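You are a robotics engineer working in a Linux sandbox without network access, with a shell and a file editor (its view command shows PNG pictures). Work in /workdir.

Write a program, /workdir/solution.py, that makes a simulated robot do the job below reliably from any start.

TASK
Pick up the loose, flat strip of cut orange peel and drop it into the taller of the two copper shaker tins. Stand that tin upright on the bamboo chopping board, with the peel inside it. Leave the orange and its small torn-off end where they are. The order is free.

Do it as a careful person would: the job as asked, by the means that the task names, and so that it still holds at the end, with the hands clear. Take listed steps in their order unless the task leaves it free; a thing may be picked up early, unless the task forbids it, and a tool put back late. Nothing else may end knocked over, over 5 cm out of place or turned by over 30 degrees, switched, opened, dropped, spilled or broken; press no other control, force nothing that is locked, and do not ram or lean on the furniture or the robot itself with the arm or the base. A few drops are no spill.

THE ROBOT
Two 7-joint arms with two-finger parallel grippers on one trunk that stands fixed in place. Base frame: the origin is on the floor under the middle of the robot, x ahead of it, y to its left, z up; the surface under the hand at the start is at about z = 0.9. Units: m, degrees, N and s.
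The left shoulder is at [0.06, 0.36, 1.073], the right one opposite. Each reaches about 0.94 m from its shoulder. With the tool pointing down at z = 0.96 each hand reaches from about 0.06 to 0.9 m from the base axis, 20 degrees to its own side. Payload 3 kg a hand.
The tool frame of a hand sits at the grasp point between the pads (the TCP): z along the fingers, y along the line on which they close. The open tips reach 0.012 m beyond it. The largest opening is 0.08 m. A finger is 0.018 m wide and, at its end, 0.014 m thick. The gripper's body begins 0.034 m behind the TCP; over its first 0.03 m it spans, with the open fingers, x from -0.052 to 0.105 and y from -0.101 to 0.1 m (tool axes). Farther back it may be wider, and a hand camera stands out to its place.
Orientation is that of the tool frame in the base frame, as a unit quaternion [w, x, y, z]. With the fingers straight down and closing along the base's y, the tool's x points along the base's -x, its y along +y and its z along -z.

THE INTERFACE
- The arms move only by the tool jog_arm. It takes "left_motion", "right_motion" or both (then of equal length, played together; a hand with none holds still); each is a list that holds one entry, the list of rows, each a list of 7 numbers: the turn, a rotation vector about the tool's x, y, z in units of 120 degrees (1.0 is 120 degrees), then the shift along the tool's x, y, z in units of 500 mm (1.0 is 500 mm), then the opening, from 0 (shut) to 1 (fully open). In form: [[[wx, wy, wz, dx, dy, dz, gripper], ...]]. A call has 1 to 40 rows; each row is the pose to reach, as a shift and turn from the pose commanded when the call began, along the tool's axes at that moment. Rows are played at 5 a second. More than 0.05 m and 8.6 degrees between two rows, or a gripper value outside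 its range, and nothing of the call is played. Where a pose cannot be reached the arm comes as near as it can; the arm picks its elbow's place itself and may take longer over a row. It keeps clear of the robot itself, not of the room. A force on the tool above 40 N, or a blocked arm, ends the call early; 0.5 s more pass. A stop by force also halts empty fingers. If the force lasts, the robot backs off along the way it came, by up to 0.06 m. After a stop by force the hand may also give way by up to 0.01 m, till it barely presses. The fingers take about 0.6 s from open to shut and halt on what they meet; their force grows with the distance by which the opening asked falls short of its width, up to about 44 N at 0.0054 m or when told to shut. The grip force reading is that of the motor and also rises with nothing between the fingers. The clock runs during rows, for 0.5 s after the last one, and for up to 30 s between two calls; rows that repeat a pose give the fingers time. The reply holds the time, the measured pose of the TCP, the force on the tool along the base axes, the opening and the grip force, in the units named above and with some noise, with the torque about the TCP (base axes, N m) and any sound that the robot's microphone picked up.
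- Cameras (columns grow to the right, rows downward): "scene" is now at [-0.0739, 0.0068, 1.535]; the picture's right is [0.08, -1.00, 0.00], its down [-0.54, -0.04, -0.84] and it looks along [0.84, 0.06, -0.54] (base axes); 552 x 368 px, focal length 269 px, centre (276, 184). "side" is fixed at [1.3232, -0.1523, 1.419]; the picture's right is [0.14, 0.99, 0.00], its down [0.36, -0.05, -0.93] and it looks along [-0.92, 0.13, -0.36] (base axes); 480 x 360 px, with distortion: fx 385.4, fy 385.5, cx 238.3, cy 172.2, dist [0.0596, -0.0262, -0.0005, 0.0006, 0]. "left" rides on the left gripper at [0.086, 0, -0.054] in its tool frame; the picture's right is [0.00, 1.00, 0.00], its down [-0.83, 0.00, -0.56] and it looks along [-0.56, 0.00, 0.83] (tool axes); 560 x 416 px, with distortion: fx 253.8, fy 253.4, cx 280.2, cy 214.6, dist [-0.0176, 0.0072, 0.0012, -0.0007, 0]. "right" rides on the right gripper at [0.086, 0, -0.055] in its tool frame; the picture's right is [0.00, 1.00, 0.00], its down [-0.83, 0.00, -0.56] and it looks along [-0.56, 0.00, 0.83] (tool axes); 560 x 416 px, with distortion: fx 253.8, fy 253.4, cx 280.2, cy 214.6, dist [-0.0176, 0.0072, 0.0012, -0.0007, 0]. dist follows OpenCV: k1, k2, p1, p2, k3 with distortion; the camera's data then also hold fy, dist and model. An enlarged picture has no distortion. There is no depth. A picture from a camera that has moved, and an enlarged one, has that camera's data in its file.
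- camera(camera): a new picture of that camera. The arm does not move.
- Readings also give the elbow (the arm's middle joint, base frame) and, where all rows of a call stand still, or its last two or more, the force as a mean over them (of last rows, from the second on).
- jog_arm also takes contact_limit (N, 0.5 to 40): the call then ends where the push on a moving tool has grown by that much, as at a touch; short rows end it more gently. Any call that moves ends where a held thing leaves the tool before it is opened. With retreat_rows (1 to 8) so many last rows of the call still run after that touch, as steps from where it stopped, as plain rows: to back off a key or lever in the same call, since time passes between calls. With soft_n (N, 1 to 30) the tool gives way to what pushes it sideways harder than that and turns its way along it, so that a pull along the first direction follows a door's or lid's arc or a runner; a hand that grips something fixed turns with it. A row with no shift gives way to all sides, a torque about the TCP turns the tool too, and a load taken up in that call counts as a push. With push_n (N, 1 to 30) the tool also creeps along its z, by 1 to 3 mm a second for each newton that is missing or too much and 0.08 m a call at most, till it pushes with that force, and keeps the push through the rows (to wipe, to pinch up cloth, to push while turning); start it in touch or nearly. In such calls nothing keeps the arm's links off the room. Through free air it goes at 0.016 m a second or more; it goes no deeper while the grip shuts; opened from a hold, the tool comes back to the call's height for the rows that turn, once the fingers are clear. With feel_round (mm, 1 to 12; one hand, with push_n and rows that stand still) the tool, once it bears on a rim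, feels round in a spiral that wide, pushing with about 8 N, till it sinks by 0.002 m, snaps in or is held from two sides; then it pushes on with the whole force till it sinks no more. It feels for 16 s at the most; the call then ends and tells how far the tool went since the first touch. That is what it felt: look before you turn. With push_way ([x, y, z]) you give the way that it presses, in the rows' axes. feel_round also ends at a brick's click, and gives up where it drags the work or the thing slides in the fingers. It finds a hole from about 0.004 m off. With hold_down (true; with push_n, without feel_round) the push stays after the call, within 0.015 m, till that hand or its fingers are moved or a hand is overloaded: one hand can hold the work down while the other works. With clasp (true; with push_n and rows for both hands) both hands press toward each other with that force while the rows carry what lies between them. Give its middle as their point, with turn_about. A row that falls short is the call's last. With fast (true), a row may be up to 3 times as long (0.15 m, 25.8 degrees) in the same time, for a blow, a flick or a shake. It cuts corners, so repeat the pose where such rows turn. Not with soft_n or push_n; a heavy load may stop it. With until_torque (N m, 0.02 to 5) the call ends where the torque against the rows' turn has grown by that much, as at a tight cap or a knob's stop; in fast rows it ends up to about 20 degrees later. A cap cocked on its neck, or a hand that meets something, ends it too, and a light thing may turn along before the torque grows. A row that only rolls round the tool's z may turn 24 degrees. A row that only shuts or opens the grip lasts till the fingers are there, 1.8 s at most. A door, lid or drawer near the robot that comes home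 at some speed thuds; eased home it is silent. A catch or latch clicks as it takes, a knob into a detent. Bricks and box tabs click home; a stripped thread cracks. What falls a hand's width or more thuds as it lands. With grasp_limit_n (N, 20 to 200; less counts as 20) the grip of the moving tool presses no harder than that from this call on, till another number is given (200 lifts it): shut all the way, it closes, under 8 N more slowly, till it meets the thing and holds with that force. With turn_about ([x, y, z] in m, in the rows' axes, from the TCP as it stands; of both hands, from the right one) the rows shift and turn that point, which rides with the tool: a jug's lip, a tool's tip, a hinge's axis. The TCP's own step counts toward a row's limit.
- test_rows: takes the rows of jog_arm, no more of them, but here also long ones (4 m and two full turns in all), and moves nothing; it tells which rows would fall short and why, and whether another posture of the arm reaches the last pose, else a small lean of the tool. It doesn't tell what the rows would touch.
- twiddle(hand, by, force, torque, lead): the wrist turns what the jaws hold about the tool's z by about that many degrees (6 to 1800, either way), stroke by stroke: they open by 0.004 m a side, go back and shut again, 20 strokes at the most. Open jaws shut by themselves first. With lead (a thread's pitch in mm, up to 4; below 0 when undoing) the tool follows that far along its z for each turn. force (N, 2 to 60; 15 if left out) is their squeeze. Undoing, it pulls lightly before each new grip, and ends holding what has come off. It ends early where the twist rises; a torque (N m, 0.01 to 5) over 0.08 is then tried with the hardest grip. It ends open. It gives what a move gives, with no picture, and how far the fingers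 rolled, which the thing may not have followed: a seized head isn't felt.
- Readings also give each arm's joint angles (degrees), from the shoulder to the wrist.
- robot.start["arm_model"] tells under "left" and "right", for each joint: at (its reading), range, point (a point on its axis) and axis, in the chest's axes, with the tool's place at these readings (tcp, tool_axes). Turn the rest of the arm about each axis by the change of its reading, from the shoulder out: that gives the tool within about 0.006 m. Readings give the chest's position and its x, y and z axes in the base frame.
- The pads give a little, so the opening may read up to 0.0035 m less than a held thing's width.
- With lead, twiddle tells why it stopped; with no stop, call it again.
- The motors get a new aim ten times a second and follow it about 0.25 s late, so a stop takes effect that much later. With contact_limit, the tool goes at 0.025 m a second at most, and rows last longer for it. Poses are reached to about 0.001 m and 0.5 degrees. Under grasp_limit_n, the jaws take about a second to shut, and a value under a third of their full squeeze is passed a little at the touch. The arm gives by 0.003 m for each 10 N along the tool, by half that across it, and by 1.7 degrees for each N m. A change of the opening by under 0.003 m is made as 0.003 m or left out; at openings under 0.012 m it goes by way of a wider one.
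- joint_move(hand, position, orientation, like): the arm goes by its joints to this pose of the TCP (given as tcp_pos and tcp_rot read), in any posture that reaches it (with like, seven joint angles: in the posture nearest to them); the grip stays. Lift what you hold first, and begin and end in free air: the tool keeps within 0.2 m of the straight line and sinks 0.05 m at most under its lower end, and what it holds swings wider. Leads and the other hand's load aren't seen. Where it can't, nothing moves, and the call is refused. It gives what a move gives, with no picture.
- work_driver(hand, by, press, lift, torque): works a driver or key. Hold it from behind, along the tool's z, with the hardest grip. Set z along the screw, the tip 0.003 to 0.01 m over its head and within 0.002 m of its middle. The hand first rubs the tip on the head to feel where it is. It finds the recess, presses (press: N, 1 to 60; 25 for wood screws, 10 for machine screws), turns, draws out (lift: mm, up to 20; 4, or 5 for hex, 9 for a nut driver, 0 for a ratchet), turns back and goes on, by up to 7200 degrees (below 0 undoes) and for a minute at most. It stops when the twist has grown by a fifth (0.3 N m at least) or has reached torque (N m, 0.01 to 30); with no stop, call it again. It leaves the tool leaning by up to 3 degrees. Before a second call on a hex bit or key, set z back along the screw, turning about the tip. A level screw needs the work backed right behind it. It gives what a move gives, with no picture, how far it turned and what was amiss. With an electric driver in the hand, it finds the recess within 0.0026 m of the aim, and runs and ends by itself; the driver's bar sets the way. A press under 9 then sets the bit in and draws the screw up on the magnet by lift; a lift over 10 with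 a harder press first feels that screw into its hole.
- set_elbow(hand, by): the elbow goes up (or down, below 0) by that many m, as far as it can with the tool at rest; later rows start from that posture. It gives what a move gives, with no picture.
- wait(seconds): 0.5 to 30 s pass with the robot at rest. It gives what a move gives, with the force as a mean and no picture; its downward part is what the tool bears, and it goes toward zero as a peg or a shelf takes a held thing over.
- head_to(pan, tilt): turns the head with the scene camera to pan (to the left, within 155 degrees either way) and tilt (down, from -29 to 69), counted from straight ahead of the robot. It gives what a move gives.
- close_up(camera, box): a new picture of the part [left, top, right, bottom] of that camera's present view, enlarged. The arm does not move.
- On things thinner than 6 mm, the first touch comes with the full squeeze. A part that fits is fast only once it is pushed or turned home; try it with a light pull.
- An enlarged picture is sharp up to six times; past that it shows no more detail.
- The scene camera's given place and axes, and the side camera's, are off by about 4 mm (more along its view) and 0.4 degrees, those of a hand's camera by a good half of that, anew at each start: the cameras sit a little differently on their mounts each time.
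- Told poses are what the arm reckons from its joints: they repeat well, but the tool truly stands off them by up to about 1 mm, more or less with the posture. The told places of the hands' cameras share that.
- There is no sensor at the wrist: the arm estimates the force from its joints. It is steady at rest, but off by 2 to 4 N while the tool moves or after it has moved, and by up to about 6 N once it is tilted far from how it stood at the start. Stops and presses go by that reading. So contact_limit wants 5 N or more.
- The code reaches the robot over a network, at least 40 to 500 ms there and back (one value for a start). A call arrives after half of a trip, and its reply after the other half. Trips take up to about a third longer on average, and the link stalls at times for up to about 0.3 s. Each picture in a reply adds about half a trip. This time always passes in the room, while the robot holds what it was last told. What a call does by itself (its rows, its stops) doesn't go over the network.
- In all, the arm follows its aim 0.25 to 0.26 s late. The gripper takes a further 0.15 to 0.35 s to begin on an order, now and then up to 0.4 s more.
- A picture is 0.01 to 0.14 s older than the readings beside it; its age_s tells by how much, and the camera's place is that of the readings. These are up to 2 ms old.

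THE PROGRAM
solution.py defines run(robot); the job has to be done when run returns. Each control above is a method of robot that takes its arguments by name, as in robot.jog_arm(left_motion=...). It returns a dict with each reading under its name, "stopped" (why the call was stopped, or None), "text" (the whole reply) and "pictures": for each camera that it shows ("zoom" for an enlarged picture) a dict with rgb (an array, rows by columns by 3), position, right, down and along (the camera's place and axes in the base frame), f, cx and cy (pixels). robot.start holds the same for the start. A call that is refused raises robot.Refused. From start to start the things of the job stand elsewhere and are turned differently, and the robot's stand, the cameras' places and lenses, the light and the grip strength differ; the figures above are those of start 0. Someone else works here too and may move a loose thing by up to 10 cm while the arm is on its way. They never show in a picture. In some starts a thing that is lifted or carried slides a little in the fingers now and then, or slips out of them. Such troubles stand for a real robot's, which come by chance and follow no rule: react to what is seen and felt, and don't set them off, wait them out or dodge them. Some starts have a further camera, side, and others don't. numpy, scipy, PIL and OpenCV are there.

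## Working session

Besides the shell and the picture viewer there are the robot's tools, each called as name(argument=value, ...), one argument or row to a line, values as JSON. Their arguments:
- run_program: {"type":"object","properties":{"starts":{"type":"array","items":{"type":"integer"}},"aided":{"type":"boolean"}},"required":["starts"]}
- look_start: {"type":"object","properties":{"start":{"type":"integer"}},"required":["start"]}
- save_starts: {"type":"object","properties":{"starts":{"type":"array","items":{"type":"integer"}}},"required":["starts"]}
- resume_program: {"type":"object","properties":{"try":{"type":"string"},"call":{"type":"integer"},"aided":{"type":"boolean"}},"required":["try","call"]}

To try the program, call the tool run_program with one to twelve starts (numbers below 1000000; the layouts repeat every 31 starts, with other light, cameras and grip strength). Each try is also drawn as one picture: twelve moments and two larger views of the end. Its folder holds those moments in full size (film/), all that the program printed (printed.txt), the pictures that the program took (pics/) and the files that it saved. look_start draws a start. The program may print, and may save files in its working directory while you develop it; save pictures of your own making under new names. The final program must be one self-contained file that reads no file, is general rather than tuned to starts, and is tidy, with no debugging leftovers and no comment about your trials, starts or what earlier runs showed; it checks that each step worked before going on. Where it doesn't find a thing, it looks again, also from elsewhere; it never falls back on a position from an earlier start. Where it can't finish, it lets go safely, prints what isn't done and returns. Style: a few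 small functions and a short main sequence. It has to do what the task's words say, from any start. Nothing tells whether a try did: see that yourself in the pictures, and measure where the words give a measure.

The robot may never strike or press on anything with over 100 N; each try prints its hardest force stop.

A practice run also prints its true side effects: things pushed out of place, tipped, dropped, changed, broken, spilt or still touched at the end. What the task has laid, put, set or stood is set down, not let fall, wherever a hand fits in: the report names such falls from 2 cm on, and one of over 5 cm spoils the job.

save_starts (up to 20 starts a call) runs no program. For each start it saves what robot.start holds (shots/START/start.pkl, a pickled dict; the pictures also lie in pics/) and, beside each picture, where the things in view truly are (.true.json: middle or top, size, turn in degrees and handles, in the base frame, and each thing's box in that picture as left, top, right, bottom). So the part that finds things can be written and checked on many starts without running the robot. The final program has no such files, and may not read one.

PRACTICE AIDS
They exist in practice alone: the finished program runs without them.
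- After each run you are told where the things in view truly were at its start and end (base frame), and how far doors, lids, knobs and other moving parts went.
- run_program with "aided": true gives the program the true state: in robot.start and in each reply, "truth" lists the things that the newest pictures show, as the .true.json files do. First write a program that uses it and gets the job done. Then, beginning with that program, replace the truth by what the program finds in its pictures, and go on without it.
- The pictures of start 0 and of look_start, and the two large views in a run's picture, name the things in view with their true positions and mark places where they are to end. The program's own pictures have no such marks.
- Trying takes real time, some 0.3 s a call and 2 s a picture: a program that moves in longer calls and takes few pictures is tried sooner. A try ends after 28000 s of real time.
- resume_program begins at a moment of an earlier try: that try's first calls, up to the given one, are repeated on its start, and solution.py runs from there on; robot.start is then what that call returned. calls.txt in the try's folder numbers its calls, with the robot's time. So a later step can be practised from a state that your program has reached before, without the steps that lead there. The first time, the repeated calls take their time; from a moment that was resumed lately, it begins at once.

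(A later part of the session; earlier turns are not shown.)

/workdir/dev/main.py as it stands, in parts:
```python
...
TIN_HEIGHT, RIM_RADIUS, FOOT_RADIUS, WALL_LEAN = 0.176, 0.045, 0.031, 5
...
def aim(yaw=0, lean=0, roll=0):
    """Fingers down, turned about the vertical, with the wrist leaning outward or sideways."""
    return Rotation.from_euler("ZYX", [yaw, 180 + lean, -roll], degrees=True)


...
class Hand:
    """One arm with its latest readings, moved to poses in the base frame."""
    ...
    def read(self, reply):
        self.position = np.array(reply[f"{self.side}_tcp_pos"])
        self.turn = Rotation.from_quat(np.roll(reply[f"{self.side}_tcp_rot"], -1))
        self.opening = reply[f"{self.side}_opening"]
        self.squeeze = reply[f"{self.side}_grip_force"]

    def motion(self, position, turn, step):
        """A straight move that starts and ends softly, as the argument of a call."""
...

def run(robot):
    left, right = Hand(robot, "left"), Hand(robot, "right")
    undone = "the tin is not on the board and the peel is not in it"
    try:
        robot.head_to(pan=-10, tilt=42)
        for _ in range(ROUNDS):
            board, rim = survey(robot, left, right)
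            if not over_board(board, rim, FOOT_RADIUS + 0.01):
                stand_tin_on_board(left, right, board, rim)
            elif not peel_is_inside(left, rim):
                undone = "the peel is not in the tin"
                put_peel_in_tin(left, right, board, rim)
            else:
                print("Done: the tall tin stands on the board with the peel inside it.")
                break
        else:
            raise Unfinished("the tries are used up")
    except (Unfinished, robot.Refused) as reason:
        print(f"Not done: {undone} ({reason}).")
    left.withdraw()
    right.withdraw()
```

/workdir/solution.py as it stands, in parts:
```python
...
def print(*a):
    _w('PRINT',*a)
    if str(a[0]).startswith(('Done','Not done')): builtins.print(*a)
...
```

run_program(
  starts=[29,30,31,32,33,34,35,36,37,38,39,40],
  aided=true,
)

```text
start 29: the program ran to its end; ended at 98 s after 59 calls; force stops 0; side effects: none; picture: runs/018_start29/film.png
truly, at the start (base frame, m): orange peel middle [0.701, 0.152, 0.923]; large copper shaker tin middle [0.552, -0.284, 0.988], turned 174.0 degrees; chopping board top [0.628, 0.143, 0.918], turned 88.0 degrees; cork stopper middle [0.75, -0.139, 1.158], turned 129.0 degrees; bitters cap middle [0.67, -0.145, 1.062], turned 112.0 degrees; cork stopper middle [0.854, -0.208, 1.158], turned 142.0 degrees; bitters bottle middle [0.67, -0.145, 0.984], turned 112.0 degrees; gilt glass mug middle [0.687, -0.344, 0.946], turned 18.0 degrees; rye whiskey bottle middle [0.75, -0.139, 1.029], turned 129.0 degrees; gilt rocks glass middle [0.535, -0.45, 0.946], turned 110.0 degrees; tall copper jigger middle [0.65, -0.515, 0.961], turned 90.0 degrees; small copper shaker tin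 middle [0.525, -0.565, 0.964], turned 90.0 degrees
truly, at the end (base frame, m): orange peel middle [0.554, 0.04, 0.936]; large copper shaker tin middle [0.556, 0.046, 1.007], turned 175.0 degrees; chopping board top [0.628, 0.143, 0.918], turned 88.0 degrees; cork stopper middle [0.75, -0.139, 1.158], turned 129.0 degrees; bitters cap middle [0.67, -0.145, 1.062], turned 112.0 degrees; part-peeled orange middle [0.641, 0.188, 0.955], turned 90.0 degrees; half-lifted orange peel middle [0.668, 0.163, 0.968], turned 90.0 degrees; cork stopper middle [0.854, -0.208, 1.158], turned 142.0 degrees; bamboo chopping board middle [0.628, 0.143, 0.909], turned 88.0 degrees; bitters bottle middle [0.67, -0.145, 0.984], turned 112.0 degrees; gilt rocks glass middle [0.535, -0.45, 0.946], turned 110.0 degrees; gilt glass mug middle [0.687, -0.344, 0.946], turned 18.0 degrees; syrup pump middle [0.588, 0.65, 1.08], slid to -0.0 (shut 0.0, open 0.013); rye whiskey bottle middle [0.75, -0.139, 1.029], turned 129.0 degrees; tall copper jigger middle [0.65, -0.515, 0.961], turned 90.0 degrees
truly, parts that move: syrup pump slides from 0 (shut) to 13 (open) mm: -0 at the start, -0 to -0 on the way, -0 at the end
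Done: the tall tin stands on the board with the peel inside it.

start 30: the program ran to its end; ended at 95 s after 60 calls; force stops 0; side effects: none; picture: runs/018_start30/film.png
truly, at the start (base frame, m): orange peel middle [0.701, 0.151, 0.923]; large copper shaker tin middle [0.568, -0.183, 0.988], turned 87.0 degrees; chopping board top [0.628, 0.142, 0.918], turned 88.0 degrees; cork stopper middle [0.75, -0.139, 1.158], turned 129.0 degrees; bitters cap middle [0.67, -0.146, 1.062], turned 112.0 degrees; cork stopper middle [0.854, -0.209, 1.158], turned 142.0 degrees; part-peeled orange middle [0.641, 0.187, 0.955], turned 90.0 degrees; half-lifted orange peel middle [0.668, 0.163, 0.968], turned 90.0 degrees; gilt glass mug middle [0.686, -0.344, 0.946], turned 18.0 degrees; bitters bottle middle [0.67, -0.146, 0.984], turned 112.0 degrees; rye whiskey bottle middle [0.75, -0.139, 1.029], turned 129.0 degrees; tall copper jigger middle [0.65, -0.515, 0.961], turned 90.0 degrees; bamboo chopping board middle [0.628, 0.142, 0.909], turned 88.0 degrees; gilt rocks glass middle [0.535, -0.45, 0.946], turned 110.0 degrees; wheat whiskey bottle middle [0.854, -0.209, 1.029], turned 142.0 degrees
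truly, at the end (base frame, m): orange peel middle [0.561, 0.045, 0.937]; large copper shaker tin middle [0.555, 0.041, 1.007], turned 85.0 degrees; chopping board top [0.628, 0.142, 0.918], turned 88.0 degrees; cork stopper middle [0.75, -0.139, 1.158], turned 129.0 degrees; bitters cap middle [0.67, -0.146, 1.062], turned 112.0 degrees; part-peeled orange middle [0.641, 0.187, 0.955], turned 90.0 degrees; half-lifted orange peel middle [0.668, 0.163, 0.968], turned 90.0 degrees; cork stopper middle [0.854, -0.209, 1.158], turned 142.0 degrees; bamboo chopping board middle [0.628, 0.142, 0.909], turned 88.0 degrees; bitters bottle middle [0.67, -0.146, 0.984], turned 112.0 degrees; gilt rocks glass middle [0.535, -0.45, 0.946], turned 110.0 degrees; gilt glass mug middle [0.686, -0.344, 0.946], turned 18.0 degrees; syrup pump middle [0.588, 0.65, 1.08], slid to -0.0 (shut 0.0, open 0.013); rye whiskey bottle middle [0.75, -0.139, 1.029], turned 129.0 degrees; tall copper jigger middle [0.65, -0.515, 0.961], turned 90.0 degrees
truly, parts that move: syrup pump slides from 0 (shut) to 13 (open) mm: -0 at the start, -0 to -0 on the way, -0 at the end
Done: the tall tin stands on the board with the peel inside it.

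start 31: the program ran to its end; ended at 86 s after 59 calls; force stops 0; side effects: none; picture: runs/018_start31/film.png
truly, at the start (base frame, m): orange peel middle [0.701, 0.151, 0.923]; large copper shaker tin middle [0.551, -0.19, 0.988], turned -89.0 degrees; chopping board top [0.628, 0.142, 0.918], turned 88.0 degrees; half-lifted orange peel middle [0.668, 0.163, 0.968], turned 90.0 degrees; part-peeled orange middle [0.641, 0.187, 0.955], turned 90.0 degrees; cork stopper middle [0.75, -0.139, 1.158], turned 129.0 degrees; bitters cap middle [0.67, -0.146, 1.062], turned 112.0 degrees; bamboo chopping board middle [0.628, 0.142, 0.909], turned 88.0 degrees
truly, at the end (base frame, m): orange peel middle [0.558, 0.043, 0.944]; large copper shaker tin middle [0.56, 0.045, 1.007], turned -92.0 degrees; chopping board top [0.628, 0.142, 0.918], turned 88.0 degrees; cork stopper middle [0.75, -0.139, 1.158], turned 129.0 degrees; bitters cap middle [0.67, -0.146, 1.062], turned 112.0 degrees; part-peeled orange middle [0.641, 0.187, 0.955], turned 90.0 degrees; half-lifted orange peel middle [0.668, 0.163, 0.968], turned 90.0 degrees; cork stopper middle [0.854, -0.209, 1.158], turned 142.0 degrees; bamboo chopping board middle [0.628, 0.142, 0.909], turned 88.0 degrees; bitters bottle middle [0.67, -0.146, 0.984], turned 112.0 degrees; gilt rocks glass middle [0.535, -0.45, 0.946], turned 110.0 degrees; gilt glass mug middle [0.686, -0.344, 0.946], turned 18.0 degrees; syrup pump middle [0.588, 0.65, 1.08], slid to -0.0 (shut 0.0, open 0.013); rye whiskey bottle middle [0.75, -0.139, 1.029], turned 129.0 degrees; tall copper jigger middle [0.65, -0.515, 0.961], turned 90.0 degrees
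truly, parts that move: syrup pump slides from 0 (shut) to 13 (open) mm: -0 at the start, -0 to -0 on the way, -0 at the end
Done: the tall tin stands on the board with the peel inside it.

start 32: the program ran to its end; ended at 39 s after 32 calls; force stops 0; side effects: tin large tipped; picture: runs/018_start32/film.png
truly, at the start (base frame, m): orange peel middle [0.651, 0.201, 0.923]; large copper shaker tin middle [0.482, -0.128, 0.988], turned 29.0 degrees; chopping board top [0.578, 0.192, 0.918], turned 88.0 degrees; cork stopper middle [0.7, -0.089, 1.158], turned 129.0 degrees; bitters cap middle [0.62, -0.096, 1.062], turned 112.0 degrees; half-lifted orange peel middle [0.618, 0.213, 0.968], turned 90.0 degrees; part-peeled orange middle [0.591, 0.237, 0.955], turned 90.0 degrees; cork stopper middle [0.804, -0.159, 1.158], turned 142.0 degrees; bamboo chopping board middle [0.578, 0.192, 0.909], turned 88.0 degrees; bitters bottle middle [0.62, -0.096, 0.984], turned 112.0 degrees; rye whiskey bottle middle [0.7, -0.089, 1.029], turned 129.0 degrees; gilt glass mug middle [0.636, -0.294, 0.946], turned 18.0 degrees
truly, at the end (base frame, m): orange peel middle [0.651, 0.201, 0.923]; large copper shaker tin middle [0.507, -0.273, 0.938], turned 6.0 degrees; chopping board top [0.578, 0.192, 0.918], turned 88.0 degrees; cork stopper middle [0.7, -0.089, 1.158], turned 129.0 degrees; half-lifted orange peel middle [0.618, 0.213, 0.968], turned 90.0 degrees; part-peeled orange middle [0.591, 0.237, 0.955], turned 90.0 degrees; bitters cap middle [0.62, -0.096, 1.062], turned 112.0 degrees; cork stopper middle [0.804, -0.159, 1.158], turned 142.0 degrees; bamboo chopping board middle [0.578, 0.192, 0.909], turned 88.0 degrees; tall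 copper jigger middle [0.6, -0.465, 0.961], turned 90.0 degrees; gilt glass mug middle [0.636, -0.294, 0.946], turned 18.0 degrees; gilt rocks glass middle [0.496, -0.407, 0.946], turned 95.0 degrees; small copper shaker tin middle [0.475, -0.515, 0.964], turned 90.0 degrees; bitters bottle middle [0.62, -0.096, 0.984], turned 112.0 degrees; rye whiskey bottle middle [0.7, -0.089, 1.029], turned 129.0 degrees; black muddler middle [0.59, -0.575, 1.004], turned 90.0 degrees
truly, parts that move: syrup pump slides from 0 (shut) to 13 (open) mm: -0 at the start, -0 to -0 on the way, -0 at the end
Not done: the tin is not on the board and the peel is not in it (the tall tin was not found upright).

start 33: the program ran to its end; ended at 107 s after 59 calls; force stops 0; side effects: none; picture: runs/018_start33/film.png
truly, at the start (base frame, m): orange peel middle [0.701, 0.101, 0.923]; large copper shaker tin middle [0.526, -0.247, 0.988], turned -31.0 degrees; chopping board top [0.628, 0.092, 0.918], turned 88.0 degrees; cork stopper middle [0.75, -0.189, 1.158], turned 129.0 degrees; bitters cap middle [0.67, -0.196, 1.062], turned 112.0 degrees; part-peeled orange middle [0.641, 0.137, 0.955], turned 90.0 degrees; half-lifted orange peel middle [0.668, 0.113, 0.968], turned 90.0 degrees
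truly, at the end (base frame, m): orange peel middle [0.548, -0.003, 0.937]; large copper shaker tin middle [0.544, -0.002, 1.007], turned -33.0 degrees; chopping board top [0.628, 0.092, 0.918], turned 88.0 degrees; cork stopper middle [0.75, -0.189, 1.158], turned 129.0 degrees; bitters cap middle [0.67, -0.196, 1.062], turned 112.0 degrees; part-peeled orange middle [0.641, 0.137, 0.955], turned 90.0 degrees; half-lifted orange peel middle [0.668, 0.113, 0.968], turned 90.0 degrees; cork stopper middle [0.854, -0.259, 1.158], turned 142.0 degrees; syrup pump middle [0.588, 0.6, 1.08], slid to -0.0 (shut 0.0, open 0.013); bitters bottle middle [0.67, -0.196, 0.984], turned 112.0 degrees; bamboo chopping board middle [0.628, 0.092, 0.909], turned 88.0 degrees; rye whiskey bottle middle [0.75, -0.189, 1.029], turned 129.0 degrees; gilt glass mug middle [0.686, -0.394, 0.946], turned 18.0 degrees; gilt rocks glass middle [0.535, -0.5, 0.946], turned 110.0 degrees
truly, parts that move: syrup pump slides from 0 (shut) to 13 (open) mm: -0 at the start, -0 to -0 on the way, -0 at the end
Done: the tall tin stands on the board with the peel inside it.

start 34: the program ran to its end; ended at 95 s after 60 calls; force stops 0; side effects: none; picture: runs/018_start34/film.png
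truly, at the start (base frame, m): orange peel middle [0.701, 0.151, 0.923]; large copper shaker tin middle [0.542, -0.257, 0.988], turned 82.0 degrees; chopping board top [0.628, 0.142, 0.918], turned 88.0 degrees; cork stopper middle [0.75, -0.139, 1.158], turned 129.0 degrees; part-peeled orange middle [0.641, 0.187, 0.955], turned 90.0 degrees; bitters cap middle [0.67, -0.146, 1.062], turned 112.0 degrees; half-lifted orange peel middle [0.668, 0.163, 0.968], turned 90.0 degrees
truly, at the end (base frame, m): orange peel middle [0.558, 0.048, 0.936]; large copper shaker tin middle [0.557, 0.042, 1.007], turned 86.0 degrees; chopping board top [0.628, 0.142, 0.918], turned 88.0 degrees; cork stopper middle [0.75, -0.139, 1.158], turned 129.0 degrees; bitters cap middle [0.67, -0.146, 1.062], turned 112.0 degrees; part-peeled orange middle [0.641, 0.187, 0.955], turned 90.0 degrees; half-lifted orange peel middle [0.668, 0.163, 0.968], turned 90.0 degrees; cork stopper middle [0.854, -0.209, 1.158], turned 142.0 degrees; bamboo chopping board middle [0.628, 0.142, 0.909], turned 88.0 degrees; bitters bottle middle [0.67, -0.146, 0.984], turned 112.0 degrees; gilt rocks glass middle [0.535, -0.45, 0.946], turned 110.0 degrees; gilt glass mug middle [0.686, -0.344, 0.946], turned 18.0 degrees; syrup pump middle [0.588, 0.65, 1.08], slid to -0.0 (shut 0.0, open 0.013); rye whiskey bottle middle [0.75, -0.139, 1.029], turned 129.0 degrees; tall copper jigger middle [0.65, -0.515, 0.961], turned 90.0 degrees
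truly, parts that move: syrup pump slides from 0 (shut) to 13 (open) mm: -0 at the start, -0 to -0 on the way, -0 at the end
Done: the tall tin stands on the board with the peel inside it.

start 35: the program ran to its end; ended at 88 s after 60 calls; force stops 0; side effects: none; picture: runs/018_start35/film.png
truly, at the start (base frame, m): orange peel middle [0.701, 0.201, 0.923]; large copper shaker tin middle [0.496, -0.201, 0.988], turned 121.0 degrees; chopping board top [0.628, 0.192, 0.918], turned 88.0 degrees; cork stopper middle [0.75, -0.089, 1.158], turned 129.0 degrees; bitters cap middle [0.67, -0.096, 1.062], turned 112.0 degrees; half-lifted orange peel middle [0.668, 0.213, 0.968], turned 90.0 degrees; part-peeled orange middle [0.641, 0.237, 0.955], turned 90.0 degrees; cork stopper middle [0.854, -0.159, 1.158], turned 142.0 degrees
truly, at the end (base frame, m): orange peel middle [0.541, 0.099, 0.936]; large copper shaker tin middle [0.545, 0.099, 1.007], turned 119.0 degrees; chopping board top [0.628, 0.192, 0.918], turned 88.0 degrees; part-peeled orange middle [0.641, 0.237, 0.955], turned 90.0 degrees; half-lifted orange peel middle [0.668, 0.213, 0.968], turned 90.0 degrees; cork stopper middle [0.75, -0.089, 1.158], turned 129.0 degrees; bitters cap middle [0.67, -0.096, 1.062], turned 112.0 degrees; bamboo chopping board middle [0.628, 0.192, 0.909], turned 88.0 degrees; cork stopper middle [0.854, -0.159, 1.158], turned 142.0 degrees; gilt rocks glass middle [0.535, -0.4, 0.946], turned 110.0 degrees; tall copper jigger middle [0.65, -0.465, 0.961], turned 90.0 degrees; small copper shaker tin middle [0.525, -0.515, 0.964], turned 90.0 degrees; gilt glass mug middle [0.686, -0.294, 0.946], turned 18.0 degrees; bitters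 bottle middle [0.67, -0.096, 0.984], turned 112.0 degrees
truly, parts that move: syrup pump slides from 0 (shut) to 13 (open) mm: -0 at the start, -0 to -0 on the way, -0 at the end
Done: the tall tin stands on the board with the peel inside it.

start 36: the program ran to its end; ended at 111 s after 59 calls; force stops 0; side effects: none; picture: runs/018_start36/film.png
truly, at the start (base frame, m): orange peel middle [0.701, 0.151, 0.923]; large copper shaker tin middle [0.511, -0.251, 0.988], turned 165.0 degrees; chopping board top [0.628, 0.142, 0.918], turned 88.0 degrees; cork stopper middle [0.75, -0.139, 1.158], turned 129.0 degrees; bitters cap middle [0.67, -0.146, 1.062], turned 112.0 degrees; cork stopper middle [0.854, -0.209, 1.158], turned 142.0 degrees
truly, at the end (base frame, m): orange peel middle [0.561, 0.046, 0.936]; large copper shaker tin middle [0.558, 0.041, 1.007], turned 164.0 degrees; chopping board top [0.628, 0.142, 0.918], turned 88.0 degrees; cork stopper middle [0.75, -0.139, 1.158], turned 129.0 degrees; bitters cap middle [0.67, -0.146, 1.062], turned 112.0 degrees; part-peeled orange middle [0.641, 0.187, 0.955], turned 90.0 degrees; half-lifted orange peel middle [0.668, 0.163, 0.968], turned 90.0 degrees; cork stopper middle [0.854, -0.209, 1.158], turned 142.0 degrees; bamboo chopping board middle [0.628, 0.142, 0.909], turned 88.0 degrees; bitters bottle middle [0.67, -0.146, 0.984], turned 112.0 degrees; gilt rocks glass middle [0.535, -0.45, 0.946], turned 110.0 degrees; gilt glass mug middle [0.686, -0.344, 0.946], turned 18.0 degrees; syrup pump middle [0.588, 0.65, 1.08], slid to -0.0 (shut 0.0, open 0.013); rye whiskey bottle middle [0.75, -0.139, 1.029], turned 129.0 degrees; tall copper jigger middle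 [0.65, -0.515, 0.961], turned 90.0 degrees
truly, parts that move: syrup pump slides from 0 (shut) to 13 (open) mm: -0 at the start, -0 to -0 on the way, -0 at the end
Done: the tall tin stands on the board with the peel inside it.

start 37: the program ran to its end; ended at 41 s after 32 calls; force stops 0; side effects: tin large tipped; picture: runs/018_start37/film.png
truly, at the start (base frame, m): orange peel middle [0.701, 0.101, 0.923]; large copper shaker tin middle [0.562, -0.21, 0.988], turned -95.0 degrees; chopping board top [0.628, 0.092, 0.918], turned 88.0 degrees; cork stopper middle [0.75, -0.189, 1.158], turned 129.0 degrees; bitters cap middle [0.67, -0.196, 1.062], turned 112.0 degrees; cork stopper middle [0.854, -0.259, 1.158], turned 142.0 degrees; bitters bottle middle [0.67, -0.196, 0.984], turned 112.0 degrees; rye whiskey bottle middle [0.75, -0.189, 1.029], turned 129.0 degrees; gilt glass mug middle [0.686, -0.394, 0.946], turned 18.0 degrees; wheat whiskey bottle middle [0.854, -0.259, 1.029], turned 142.0 degrees; torn orange end middle [0.582, -0.117, 0.917], turned 90.0 degrees; gilt rocks glass middle [0.535, -0.5, 0.946], turned 110.0 degrees; tall copper jigger middle [0.65, -0.565, 0.961], turned 90.0 degrees; part-peeled orange middle [0.641, 0.137, 0.955], turned 90.0 degrees; half-lifted orange peel middle [0.668, 0.113, 0.968], turned 90.0 degrees
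truly, at the end (base frame, m): orange peel middle [0.701, 0.101, 0.923]; large copper shaker tin middle [0.499, -0.346, 0.938], turned -39.0 degrees; chopping board top [0.628, 0.092, 0.918], turned 88.0 degrees; cork stopper middle [0.75, -0.189, 1.158], turned 129.0 degrees; bitters cap middle [0.67, -0.196, 1.062], turned 112.0 degrees; part-peeled orange middle [0.641, 0.137, 0.955], turned 90.0 degrees; half-lifted orange peel middle [0.668, 0.113, 0.968], turned 90.0 degrees; cork stopper middle [0.854, -0.259, 1.158], turned 142.0 degrees; syrup pump middle [0.588, 0.6, 1.08], slid to -0.0 (shut 0.0, open 0.013); bitters bottle middle [0.67, -0.196, 0.984], turned 112.0 degrees; bamboo chopping board middle [0.628, 0.092, 0.909], turned 88.0 degrees; rye whiskey bottle middle [0.75, -0.189, 1.029], turned 129.0 degrees; gilt glass mug middle [0.686, -0.394, 0.946], turned 18.0 degrees; gilt rocks glass middle [0.535, -0.5, 0.946], turned 110.0 degrees
truly, parts that move: syrup pump slides from 0 (shut) to 13 (open) mm: -0 at the start, -0 to -0 on the way, -0 at the end
Not done: the tin is not on the board and the peel is not in it (the tall tin was not found upright).

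start 38: the program ran to its end; ended at 41 s after 32 calls; force stops 0; side effects: tin large tipped; picture: runs/018_start38/film.png
truly, at the start (base frame, m): orange peel middle [0.651, 0.201, 0.923]; large copper shaker tin middle [0.477, -0.2, 0.988], turned -166.0 degrees; chopping board top [0.578, 0.192, 0.918], turned 88.0 degrees; cork stopper middle [0.7, -0.089, 1.158], turned 129.0 degrees; bitters cap middle [0.62, -0.096, 1.062], turned 112.0 degrees; half-lifted orange peel middle [0.618, 0.213, 0.968], turned 90.0 degrees; part-peeled orange middle [0.591, 0.237, 0.955], turned 90.0 degrees; cork stopper middle [0.804, -0.159, 1.158], turned 142.0 degrees; bamboo chopping board middle [0.578, 0.192, 0.909], turned 88.0 degrees
truly, at the end (base frame, m): orange peel middle [0.651, 0.201, 0.923]; large copper shaker tin middle [0.63, -0.21, 0.938], turned -107.0 degrees; chopping board top [0.578, 0.192, 0.918], turned 88.0 degrees; cork stopper middle [0.7, -0.089, 1.158], turned 129.0 degrees; half-lifted orange peel middle [0.618, 0.213, 0.968], turned 90.0 degrees; part-peeled orange middle [0.591, 0.237, 0.955], turned 90.0 degrees; bitters cap middle [0.62, -0.096, 1.062], turned 112.0 degrees; cork stopper middle [0.804, -0.159, 1.158], turned 142.0 degrees; bamboo chopping board middle [0.578, 0.192, 0.909], turned 88.0 degrees; tall copper jigger middle [0.6, -0.465, 0.961], turned 90.0 degrees; gilt glass mug middle [0.636, -0.294, 0.946], turned 18.0 degrees; gilt rocks glass middle [0.485, -0.4, 0.946], turned 110.0 degrees; small copper shaker tin middle [0.475, -0.515, 0.964], turned 90.0 degrees; bitters bottle middle [0.62, -0.096, 0.984], turned 112.0 degrees; rye whiskey bottle middle [0.7, -0.089, 1.029],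 turned 129.0 degrees; black muddler middle [0.59, -0.575, 1.004], turned 90.0 degrees
truly, parts that move: syrup pump slides from 0 (shut) to 13 (open) mm: -0 at the start, -0 to -0 on the way, -0 at the end
Not done: the tin is not on the board and the peel is not in it (the tall tin was not found upright).

start 39: the program ran to its end; ended at 101 s after 61 calls; force stops 0; side effects: none; picture: runs/018_start39/film.png
truly, at the start (base frame, m): orange peel middle [0.701, 0.152, 0.923]; large copper shaker tin middle [0.561, -0.21, 0.988], turned -120.0 degrees; chopping board top [0.628, 0.143, 0.918], turned 88.0 degrees; cork stopper middle [0.75, -0.139, 1.158], turned 129.0 degrees; bitters cap middle [0.67, -0.145, 1.062], turned 112.0 degrees; cork stopper middle [0.854, -0.208, 1.158], turned 142.0 degrees; bitters bottle middle [0.67, -0.145, 0.984], turned 112.0 degrees; rye whiskey bottle middle [0.75, -0.139, 1.029], turned 129.0 degrees; gilt glass mug middle [0.687, -0.344, 0.946], turned 18.0 degrees; gilt rocks glass middle [0.535, -0.45, 0.946], turned 110.0 degrees; torn orange end middle [0.582, -0.067, 0.917], turned 90.0 degrees; tall copper jigger middle [0.65, -0.515, 0.961], turned 90.0 degrees; wheat whiskey bottle middle [0.854, -0.208, 1.029], turned 142.0 degrees
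truly, at the end (base frame, m): orange peel middle [0.561, 0.043, 0.937]; large copper shaker tin middle [0.557, 0.037, 1.007], turned -120.0 degrees; chopping board top [0.628, 0.143, 0.918], turned 88.0 degrees; cork stopper middle [0.75, -0.139, 1.158], turned 129.0 degrees; bitters cap middle [0.67, -0.145, 1.062], turned 112.0 degrees; part-peeled orange middle [0.641, 0.188, 0.955], turned 90.0 degrees; half-lifted orange peel middle [0.668, 0.163, 0.968], turned 90.0 degrees; cork stopper middle [0.854, -0.208, 1.158], turned 142.0 degrees; bamboo chopping board middle [0.628, 0.143, 0.909], turned 88.0 degrees; bitters bottle middle [0.67, -0.145, 0.984], turned 112.0 degrees; gilt rocks glass middle [0.535, -0.45, 0.946], turned 110.0 degrees; gilt glass mug middle [0.687, -0.344, 0.946], turned 18.0 degrees; syrup pump middle [0.588, 0.65, 1.08], slid to -0.0 (shut 0.0, open 0.013); rye whiskey bottle middle [0.75, -0.139, 1.029], turned 129.0 degrees; tall copper jigger middle [0.65, -0.515, 0.961], turned 90.0 degrees
truly, parts that move: syrup pump slides from 0 (shut) to 13 (open) mm: -0 at the start, -0 to -0 on the way, -0 at the end
Done: the tall tin stands on the board with the peel inside it.

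start 40: the program ran to its end; ended at 50 s after 36 calls; force stops 0; side effects: tin large tipped; picture: runs/018_start40/film.png
truly, at the start (base frame, m): orange peel middle [0.701, 0.151, 0.923]; large copper shaker tin middle [0.529, -0.212, 0.988], turned 85.0 degrees; chopping board top [0.628, 0.142, 0.918], turned 88.0 degrees; cork stopper middle [0.75, -0.139, 1.158], turned 129.0 degrees; bitters cap middle [0.67, -0.146, 1.062], turned 112.0 degrees; half-lifted orange peel middle [0.668, 0.163, 0.968], turned 90.0 degrees; part-peeled orange middle [0.641, 0.187, 0.955], turned 90.0 degrees
truly, at the end (base frame, m): orange peel middle [0.701, 0.151, 0.923]; large copper shaker tin middle [0.552, 0.01, 0.956], turned 19.0 degrees; chopping board top [0.628, 0.142, 0.918], turned 88.0 degrees; cork stopper middle [0.75, -0.139, 1.158], turned 129.0 degrees; bitters cap middle [0.67, -0.146, 1.062], turned 112.0 degrees; part-peeled orange middle [0.641, 0.187, 0.955], turned 90.0 degrees; half-lifted orange peel middle [0.668, 0.163, 0.968], turned 90.0 degrees; cork stopper middle [0.854, -0.209, 1.158], turned 142.0 degrees; bamboo chopping board middle [0.628, 0.142, 0.909], turned 88.0 degrees; bitters bottle middle [0.67, -0.146, 0.984], turned 112.0 degrees; gilt rocks glass middle [0.535, -0.45, 0.946], turned 110.0 degrees; gilt glass mug middle [0.686, -0.344, 0.946], turned 18.0 degrees; syrup pump middle [0.588, 0.65, 1.08], slid to -0.0 (shut 0.0, open 0.013); rye whiskey bottle middle [0.75, -0.139, 1.029], turned 129.0 degrees; tall copper jigger middle [0.65, -0.515, 0.961], turned 90.0 degrees
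truly, parts that move: syrup pump slides from 0 (shut) to 13 (open) mm: -0 at the start, -0 to -0 on the way, -0 at the end
Not done: the tin is not on the board and the peel is not in it (the tall tin was not found upright).
```

```bash
cd /workdir; for s in 32 37 38 40; do echo "== $s"; grep -v -E 'find_board|picture|find_orange|find_peel' runs/018_start$s/out.txt | cut -c1-260 | sed -n 4,26p; done
```

```text
== 32
    find_rim [ 0.483 -0.125  1.076] 0 0.64
7 look_for_fruit<stand_tin_on_board left t 7.7 [0.5783, 0.1709, 1.2175] F [-0.5, -0.3, 0.8] o 0.0799 0.0 
    free_spot [0.508 0.092 0.918]
9 withdraw<stand_tin_on_board left t 10.1 [0.5396, 0.3513, 1.2805] F [-0.5, -0.1, 0.0] o 0.0799 0.1 
10 grip_tin<stand_tin_on_board right t 12.0 [0.4831, -0.1683, 1.2156] F [0.3, 0.9, -0.2] o 0.04 0.1 
    find_rim [ 0.4845 -0.1265  1.072 ] 0 0.91
      TRUTH large copper shaker tin [0.482, -0.128, 0.988] -> [0.495, -0.274, 0.938] 85
      TRUTH gilt rocks glass [0.485, -0.4, 0.946] -> [0.496, -0.406, 0.946] 0
12 grip_tin<stand_tin_on_board right t 17.7 [0.4835, -0.1704, 1.1055] F [-0.6, 1.0, -0.6] o 0.04 0.0 
      TRUTH large copper shaker tin [0.495, -0.274, 0.938] -> [0.498, -0.274, 0.938] 85
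    find_rim [ 0.5908 -0.2128  1.08  ] 0 0.26
      TRUTH large copper shaker tin [0.498, -0.274, 0.938] -> [0.507, -0.273, 0.938] 85
14 stand_tin_on_board right t 19.4 [0.4835, -0.1704, 1.1055] F [-0.5, 1.0, -0.4] o 0.0299 0.0 
15 stand_tin_on_board right t 20.6 [0.4832, -0.1763, 1.1656] F [-0.1, 1.0, -0.4] o 0.0299 0.0 
16 withdraw<survey left t 21.8 [0.5408, 0.269, 1.2786] F [0.6, 0.0, 0.4] o 0.0799 0.1 
17 withdraw<survey right t 23.9 [0.5206, -0.2998, 1.3302] F [-0.3, 2.4, 0.4] o 0.0799 0.0 
    find_rim [ 0.807 -0.149  1.07 ] 0 0.25
21 withdraw<survey left t 27.2 [0.5089, 0.15, 1.2812] F [0.1, 0.7, 1.3] o 0.0799 0.1 
22 withdraw<survey right t 28.9 [0.4899, -0.4201, 1.3301] F [-0.1, 2.0, -0.4] o 0.0799 0.1 
    find_rim [ 0.717 -0.086  1.082] 0 0.27
26 withdraw<survey left t 32.7 [0.5611, 0.3504, 1.3092] F [-0.5, 0.7, 0.1] o 0.0799 0.0 
27 withdraw<survey right t 34.7 [0.5395, -0.2188, 1.3593] F [-0.8, 1.7, -0.6] o 0.0799 0.0 
    find_rim [0.477 0.496 1.094] 0 0.31
== 37
    find_rim [ 0.558 -0.215  1.082] 0 0.6
7 look_for_fruit<stand_tin_on_board left t 8.2 [0.6218, 0.0759, 1.2175] F [-0.7, 1.8, -0.2] o 0.08 0.1 
    free_spot [ 0.552 -0.004  0.918]
9 withdraw<stand_tin_on_board left t 11.3 [0.5393, 0.3505, 1.2785] F [0.7, -0.5, -1.0] o 0.08 0.0 
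10 grip_tin<stand_tin_on_board right t 13.0 [0.5579, -0.2589, 1.2149] F [1.5, -1.2, 0.5] o 0.04 0.0 
    find_rim [ 0.564 -0.209  1.072] 0 0.85
      TRUTH large copper shaker tin [0.562, -0.21, 0.988] -> [0.499, -0.346, 0.938] 85
12 grip_tin<stand_tin_on_board right t 18.8 [0.5623, -0.2534, 1.1057] F [0.6, 0.9, 1.7] o 0.04 0.1 
    find_rim [ 0.5307 -0.1845  1.08  ] 0 0.26
14 stand_tin_on_board right t 20.7 [0.5623, -0.2534, 1.1059] F [0.7, 0.9, 1.7] o 0.03 0.1 
15 stand_tin_on_board right t 21.9 [0.5625, -0.2588, 1.1666] F [0.5, 0.7, -0.1] o 0.03 0.0 
16 withdraw<survey left t 23.2 [0.5403, 0.2693, 1.2793] F [-1.1, 1.5, -0.5] o 0.08 0.1 
17 withdraw<survey right t 25.1 [0.5196, -0.3001, 1.3294] F [2.1, -1.2, 0.2] o 0.0794 0.1 
    find_rim [0.495 0.091 1.076] 0 0.26
21 withdraw<survey left t 28.7 [0.5104, 0.1501, 1.2806] F [0.2, 2.1, -0.2] o 0.08 0.0 
22 withdraw<survey right t 30.4 [0.4901, -0.4201, 1.3309] F [0.5, 0.0, -0.4] o 0.0794 0.2 
    find_rim [0.537 0.433 1.082] 0 0.29
26 withdraw<survey left t 34.3 [0.5609, 0.3503, 1.3098] F [-1.7, -0.7, -0.8] o 0.08 0.1 
27 withdraw<survey right t 36.5 [0.5408, -0.2193, 1.3583] F [1.5, -1.1, 0.2] o 0.0794 0.1 
    find_rim [0.507 0.415 1.1  ] 0 0.31
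PRINT Not done: the tin is not on the board and the peel is not in it (the tall tin was not found upright).
31 withdraw left t 39.6 [0.5395, 0.2692, 1.2799] F [0.8, 2.0, 0.6] o 0.08 0.0 
32 withdraw right t 41.1 [0.5195, -0.3007, 1.3299] F [1.8, 1.1, 1.5] o 0.0794 0.0 
== 38
    find_rim [ 0.48  -0.203  1.076] 0 0.77
7 look_for_fruit<stand_tin_on_board left t 8.4 [0.5776, 0.1715, 1.2177] F [-0.2, 0.5, -1.3] o 0.08 0.0 
    free_spot [0.508 0.092 0.918]
9 withdraw<stand_tin_on_board left t 11.1 [0.5399, 0.3501, 1.2808] F [-0.5, -1.0, -1.7] o 0.08 0.1 
10 grip_tin<stand_tin_on_board right t 12.8 [0.48, -0.2471, 1.2163] F [-0.9, 0.1, 0.2] o 0.04 0.1 
    find_rim [ 0.4815 -0.2     1.072 ] 0 0.92
      TRUTH large copper shaker tin [0.477, -0.2, 0.988] -> [0.63, -0.21, 0.938] 85
12 grip_tin<stand_tin_on_board right t 18.7 [0.4806, -0.2442, 1.1055] F [-2.3, 1.2, -0.4] o 0.04 0.1 
    find_rim [ 0.5878 -0.2594  1.08  ] 0 0.28
14 stand_tin_on_board right t 20.5 [0.4807, -0.2442, 1.1056] F [-2.1, 1.2, -0.4] o 0.0301 0.0 
15 stand_tin_on_board right t 21.8 [0.4799, -0.2489, 1.1656] F [-2.2, 0.0, -1.4] o 0.0301 0.0 
16 withdraw<survey left t 23.1 [0.5408, 0.2695, 1.2802] F [-0.2, -0.5, -0.6] o 0.08 0.0 
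17 withdraw<survey right t 24.9 [0.5198, -0.3004, 1.3304] F [-1.9, 0.8, -2.2] o 0.08 0.1 
    find_rim [ 0.804 -0.158  1.07 ] 0 0.29
21 withdraw<survey left t 28.6 [0.5096, 0.1498, 1.2798] F [-1.3, 0.2, -1.8] o 0.08 0.1 
22 withdraw<survey right t 30.3 [0.4904, -0.4205, 1.3295] F [0.7, -0.1, -1.8] o 0.08 0.0 
    find_rim [ 0.699 -0.095  1.088] 0 0.29
26 withdraw<survey left t 34.5 [0.5596, 0.3507, 1.3103] F [-0.1, 0.0, -1.0] o 0.08 0.0 
27 withdraw<survey right t 36.5 [0.5394, -0.2195, 1.3599] F [-1.0, -1.1, -0.6] o 0.08 0.1 
    find_rim [ 0.804 -0.158  1.07 ] 0 0.34
PRINT Not done: the tin is not on the board and the peel is not in it (the tall tin was not found upright).
31 withdraw left t 39.7 [0.54, 0.2695, 1.2801] F [-1.1, -0.4, -2.0] o 0.08 0.1 
32 withdraw right t 41.0 [0.5204, -0.3003, 1.3299] F [0.1, 0.6, -0.7] o 0.08 0.0 
== 40
    find_rim [ 0.531 -0.215  1.07 ] 0 0.77
7 look_for_fruit<stand_tin_on_board left t 8.2 [0.6266, 0.1203, 1.2175] F [-1.2, 0.4, 1.2] o 0.08 0.1 
    free_spot [0.556 0.04  0.918]
9 withdraw<stand_tin_on_board left t 11.1 [0.5402, 0.3504, 1.2795] F [1.6, -0.7, 0.1] o 0.08 0.1 
10 grip_tin<stand_tin_on_board right t 12.7 [0.531, -0.2586, 1.2163] F [0.4, -0.1, 1.1] o 0.04 0.0 
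    find_rim [ 0.5295 -0.2165  1.076 ] 0 0.9
12 grip_tin<stand_tin_on_board right t 18.4 [0.5305, -0.2602, 1.1059] F [1.3, 0.0, 1.7] o 0.04 0.1 
    find_rim [ 0.5295 -0.2165  1.076 ] 0 0.7
14 grip_tin<stand_tin_on_board right t 21.4 [0.5292, -0.2599, 1.0566] F [2.1, 0.1, 1.3] o 0.04 0.1 
      TRUTH large copper shaker tin [0.529, -0.212, 0.988] -> [0.53, -0.218, 0.988] 0
15 grip_tin<stand_tin_on_board right t 23.0 [0.5291, -0.2601, 1.0572] F [1.6, 0.3, 2.0] o 0.0046 32.9 
      TRUTH large copper shaker tin [0.53, -0.218, 0.988] -> [0.531, -0.219, 1.01] 2
16 carry_tin<stand_tin_on_board right t 24.4 [0.529, -0.2605, 1.1049] F [0.4, 0.4, -3.3] o 0.0035 33.1 
      TRUTH large copper shaker tin [0.531, -0.219, 1.01] -> [0.552, 0.01, 0.956] 85
      TRUTH torn orange end [0.582, -0.067, 0.917] -> [0.599, -0.057, 0.918] 3
17 carry_tin<stand_tin_on_board right t 28.5 [0.5544, -0.0103, 1.106] F [0.7, -0.2, 0.1] o 0.0 26.0 stopped in row 19 (right hand): the held thing left the tool
18 stand_tin_on_board right t 30.1 [0.5544, -0.0101, 1.1064] F [0.6, 0.1, -0.4] o 0.03 0.1 
19 stand_tin_on_board right t 31.3 [0.5537, -0.0159, 1.166] F [0.5, 0.4, -1.6] o 0.03 0.1 
20 withdraw<survey left t 32.5 [0.5397, 0.2694, 1.2807] F [1.5, 1.6, -0.9] o 0.08 0.0 
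21 withdraw<survey right t 35.3 [0.5208, -0.3003, 1.3304] F [1.4, 0.6, 0.2] o 0.08 0.0 
    find_rim [0.387 0.205 1.064] 0 0.24
25 withdraw<survey left t 38.5 [0.5101, 0.1502, 1.2795] F [1.4, 1.1, 0.7] o 0.08 0.1 
26 withdraw<survey right t 40.1 [0.4897, -0.4192, 1.3293] F [1.0, 1.8, -1.9] o 0.08 0.1 
```

View /workdir/runs/018_start40/film.png

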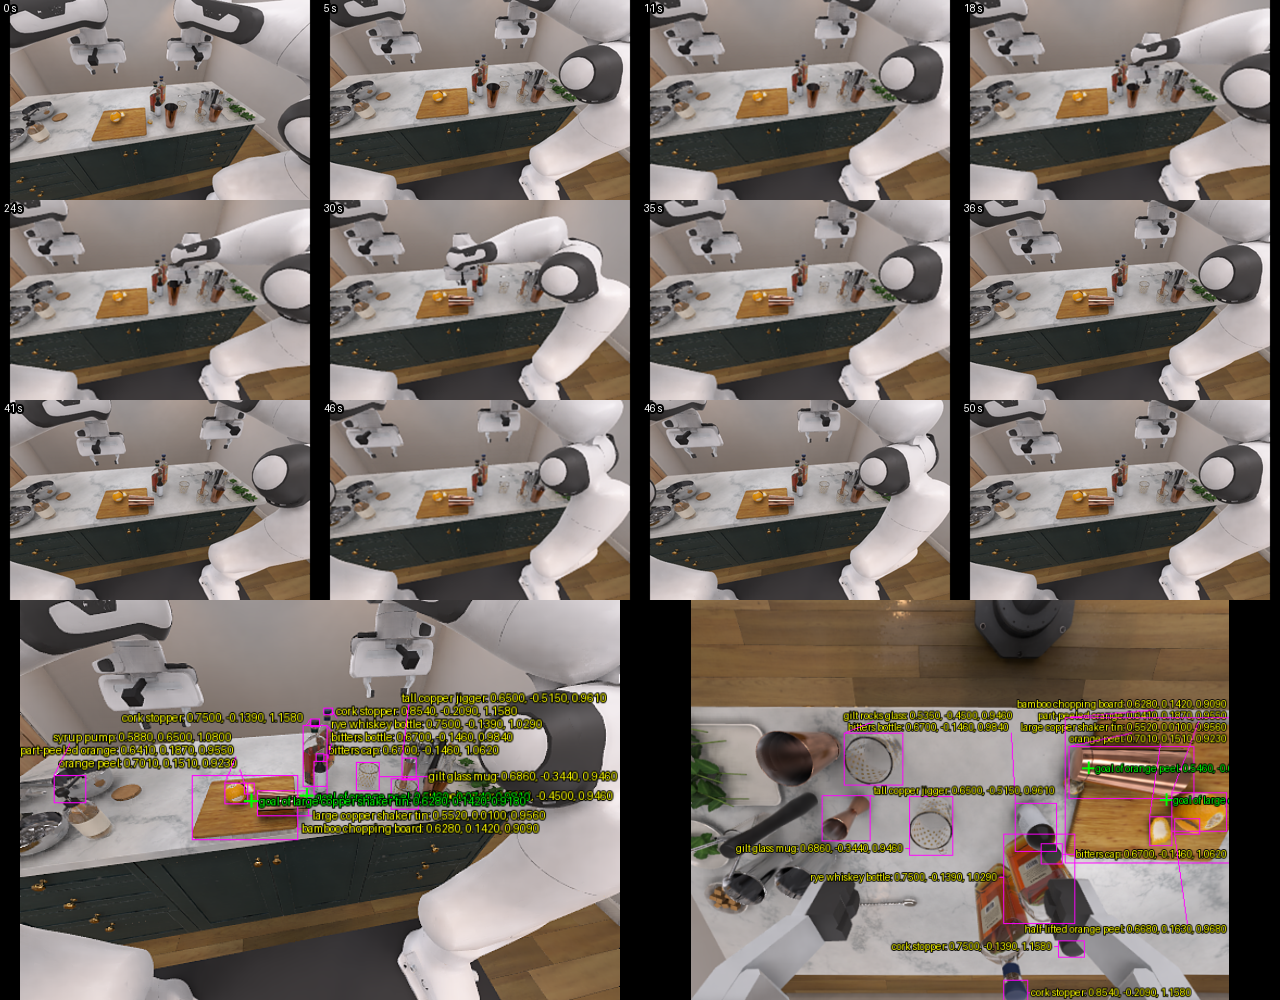

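```bash
cd /workdir; head -16 runs/018_start37/calls.txt | cut -c1-200; ls runs/018_start37 runs/018_start37/film; echo; for f in runs/01[3-8]*/out.txt; do awk -v f=$f '/TRUTH large/{l=$0; getline n; if (n ~ /grip_tin|peel_is_inside|look_for|drop_peel|pick_peel|carry_peel|withdraw/ && n !~ /o 0.00[0-9]/) print f, substr(l,36), "|", substr(n,1,80)}' $f; done
```

```text
1 1.2 s head_to
2 2.9 s jog_arm
3 4.2 s jog_arm
4 4.3 s camera
5 4.5 s camera
6 4.8 s camera
7 8.2 s jog_arm
8 8.4 s camera
9 11.3 s jog_arm
10 13.0 s jog_arm
11 13.1 s camera
12 18.8 s jog_arm
13 18.9 s camera
14 20.7 s jog_arm
15 21.9 s jog_arm
16 23.2 s jog_arm
runs/018_start37:
calls.txt
film
film.png
log.pkl
out.txt
pics
printed.txt
solution.py

runs/018_start37/film:
00_0s.png
01_5s.png
02_11s.png
03_11s.png
04_19s.png
05_25s.png
06_26s.png
07_31s.png
08_37s.png
09_37s.png
10_37s.png
11_41s.png

runs/014_start16/out.txt  [0.559, 0.041, 1.007] -> [0.537, 0.084, 1.007] 0 | 71 carry_peel<drop_peel left t 96.8 [0.5544, 0.0402, 1.1387] F [0.9, 1.3, 2.1] o
runs/016_start16/out.txt  [0.526, -0.169, 0.988] -> [0.538, -0.213, 0.988] 0 | 12 grip_tin<stand_tin_on_board right t 17.2 [0.5286, -0.2134, 1.1061] F [0.2, 1.
runs/016_start19/out.txt  [0.547, 0.05, 1.007] -> [0.545, 0.051, 1.007] 1 | 51 drop_peel<put_peel_in_tin left t 74.1 [0.5407, 0.054, 1.0938] F [1.0, 0.1, -0
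runs/017_start22/out.txt  [0.561, -0.21, 0.988] -> [0.593, -0.245, 0.988] 0 | 12 grip_tin<stand_tin_on_board right t 18.3 [0.5609, -0.2526, 1.1058] F [-0.9, -
runs/017_start24/out.txt  [0.559, 0.093, 1.007] -> [0.562, 0.094, 1.007] 1 | 55 drop_peel<put_peel_in_tin left t 90.9 [0.5658, 0.0983, 1.0942] F [-0.2, 0.1, 
runs/017_start25/out.txt  [0.49, -0.211, 0.988] -> [0.521, -0.258, 0.988] 0 | 12 grip_tin<stand_tin_on_board right t 18.6 [0.4902, -0.2561, 1.1065] F [-0.7, 0
runs/017_start25/out.txt  [0.484, -0.002, 1.007] -> [0.488, 0.0, 1.007] 2 | 65 drop_peel<put_peel_in_tin left t 98.2 [0.491, 0.0055, 1.0941] F [-0.6, -0.1, 
runs/017_start25/out.txt  [0.488, 0.0, 1.007] -> [0.487, -0.002, 1.007] 0 | 66 withdraw<survey left t 99.4 [0.4908, 0.0056, 1.1395] F [-1.4, 1.6, 2.5] o 0.0
runs/017_start26/out.txt  [0.55, 0.046, 1.007] -> [0.552, 0.049, 1.007] 2 | 50 drop_peel<put_peel_in_tin left t 83.6 [0.5588, 0.0521, 1.0938] F [-0.7, -0.7,
runs/017_start26/out.txt  [0.552, 0.049, 1.007] -> [0.551, 0.046, 1.007] 0 | 51 withdraw<survey left t 85.0 [0.5581, 0.0521, 1.1394] F [-0.2, -1.6, 0.0] o 0.
runs/018_start32/out.txt  [0.495, -0.274, 0.938] -> [0.498, -0.274, 0.938] 85 | 13 picture 5 right grip_tin<stand_tin_on_board
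runs/018_start34/out.txt  [0.556, 0.042, 1.007] -> [0.557, 0.044, 1.007] 1 | 50 drop_peel<put_peel_in_tin left t 80.8 [0.5629, 0.0475, 1.0939] F [0.6, -1.9, 
runs/018_start36/out.txt  [0.555, 0.041, 1.007] -> [0.557, 0.042, 1.007] 1 | 49 drop_peel<put_peel_in_tin left t 93.6 [0.5614, 0.0452, 1.0943] F [-3.0, -1.3,
runs/018_start37/out.txt  [0.562, -0.21, 0.988] -> [0.499, -0.346, 0.938] 85 | 12 grip_tin<stand_tin_on_board right t 18.8 [0.5623, -0.2534, 1.1057] F [0.6, 0.
runs/018_start38/out.txt  [0.477, -0.2, 0.988] -> [0.63, -0.21, 0.938] 85 | 12 grip_tin<stand_tin_on_board right t 18.7 [0.4806, -0.2442, 1.1055] F [-2.3, 1
```

```bash
cd /workdir; cp solution.py dev/solution_wrapped_v2.py; cp dev/main.py dev/main_v2.py
python - <<'E'
src=open('/workdir/dev/main.py').read()
src=src[:src.index('def run(robot):')]
src+='''
def run(robot):
    right = Hand(robot, "right"); right.asked=0.04
    print(right.position)
    r=robot.jog_arm(**right.motion(np.array([0.5623, -0.2534, 1.1057]), aim(roll=WALL_LEAN), 0.01), contact_limit=6)
    print(r['text'][:1500])
'''
open('/workdir/solution.py','w').write(src)
E
```

```text
(no output)
```

resume_program(
  try="018_start37",
  call=11,
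  aided=true,
)

```text
start 37: the program ran to its end; ended at 19 s after 1 calls; force stops 0; side effects: tin large tipped; picture: runs/019_start37/film.png
truly, at the start (base frame, m): orange peel middle [0.701, 0.101, 0.923]; large copper shaker tin middle [0.562, -0.21, 0.988], turned -95.0 degrees; chopping board top [0.628, 0.092, 0.918], turned 88.0 degrees; cork stopper middle [0.75, -0.189, 1.158], turned 129.0 degrees; bitters cap middle [0.67, -0.196, 1.062], turned 112.0 degrees; cork stopper middle [0.854, -0.259, 1.158], turned 142.0 degrees; bitters bottle middle [0.67, -0.196, 0.984], turned 112.0 degrees; rye whiskey bottle middle [0.75, -0.189, 1.029], turned 129.0 degrees; gilt glass mug middle [0.686, -0.394, 0.946], turned 18.0 degrees; wheat whiskey bottle middle [0.854, -0.259, 1.029], turned 142.0 degrees; torn orange end middle [0.582, -0.117, 0.917], turned 90.0 degrees; gilt rocks glass middle [0.535, -0.5, 0.946], turned 110.0 degrees; tall copper jigger middle [0.65, -0.565, 0.961], turned 90.0 degrees; part-peeled orange middle [0.641, 0.137, 0.955], turned 90.0 degrees; half-lifted orange peel middle [0.668, 0.113, 0.968], turned 90.0 degrees
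truly, at the end (base frame, m): orange peel middle [0.701, 0.101, 0.923]; large copper shaker tin middle [0.499, -0.346, 0.938], turned -39.0 degrees; chopping board top [0.628, 0.092, 0.918], turned 88.0 degrees; bitters cap middle [0.67, -0.196, 1.062], turned 112.0 degrees; bitters bottle middle [0.67, -0.196, 0.984], turned 112.0 degrees; cork stopper middle [0.75, -0.189, 1.158], turned 129.0 degrees; rye whiskey bottle middle [0.75, -0.189, 1.029], turned 129.0 degrees; torn orange end middle [0.582, -0.117, 0.917], turned 90.0 degrees; gilt glass mug middle [0.686, -0.394, 0.946], turned 18.0 degrees; cork stopper middle [0.854, -0.259, 1.158], turned 142.0 degrees; gilt rocks glass middle [0.535, -0.5, 0.946], turned 110.0 degrees; wheat whiskey bottle middle [0.854, -0.259, 1.029], turned 142.0 degrees; syrup pump middle [0.588, 0.6, 1.08], slid to -0.0 (shut 0.0, open 0.013); tall copper jigger middle [0.65, -0.565, 0.961], turned 90.0 degrees; small copper shaker tin middle [0.525, -0.615, 0.964], turned 90.0 degrees; part-peeled orange middle [0.641, 0.137, 0.955], turned 90.0 degrees
truly, parts that move: syrup pump slides from 0 (shut) to 13 (open) mm: -0 at the start, -0 to -0 on the way, -0 at the end
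[ 0.558  -0.2589  1.2152]
time_s: 18.7
left_tcp_pos: [0.5397, 0.35, 1.2785]
left_tcp_rot: [-0.101, 0.001, 0.995, -0.002]
left_contact_force: [0.1, -0.4, -0.3]
left_wrist_torque: [0.03, 0.08, -0.03]
left_opening: 0.08
left_grip_force: 0.0
left_joint angles: [4.1, -4.7, -3.0, 91.5, 0.3, 104.8, 1.2]
left_elbow: [0.116, 0.36, 1.395]
right_tcp_pos: [0.5621, -0.2533, 1.1054]
right_tcp_rot: [0.001, 0.001, 0.999, 0.043]
right_contact_force: [0.8, 0.9, 1.3]
right_wrist_torque: [-0.16, -0.05, 0.17]
right_opening: 0.04
right_grip_force: 0.2
right_joint angles: [6.1, -7.8, 4.2, 122.7, 6.0, 64.2, 7.8]
right_elbow: [0.097, -0.3501, 1.3971]
right joints allow a turn about the tool's z of: [110.0, -220.0]
chest position: [0.0001, 0.0, 1.0729]
chest axes: [[1.0, 0.0, 0.0], [0.0, 1.0, 0.0], [0.0, 0.0, 1.0]]
head pan, tilt: [-10.0, 42.0]
```

```bash
cd /workdir; ls runs/019_start37/film; cat runs/019_start37/calls.txt | tail -3
```

```text
00_0s.png
01_0s.png
02_8s.png
03_8s.png
04_8s.png
05_8s.png
06_19s.png
07_19s.png
08_19s.png
09_19s.png
10_19s.png
11_19s.png
10 13.0 s jog_arm
11 13.1 s camera
12 18.7 s jog_arm
```

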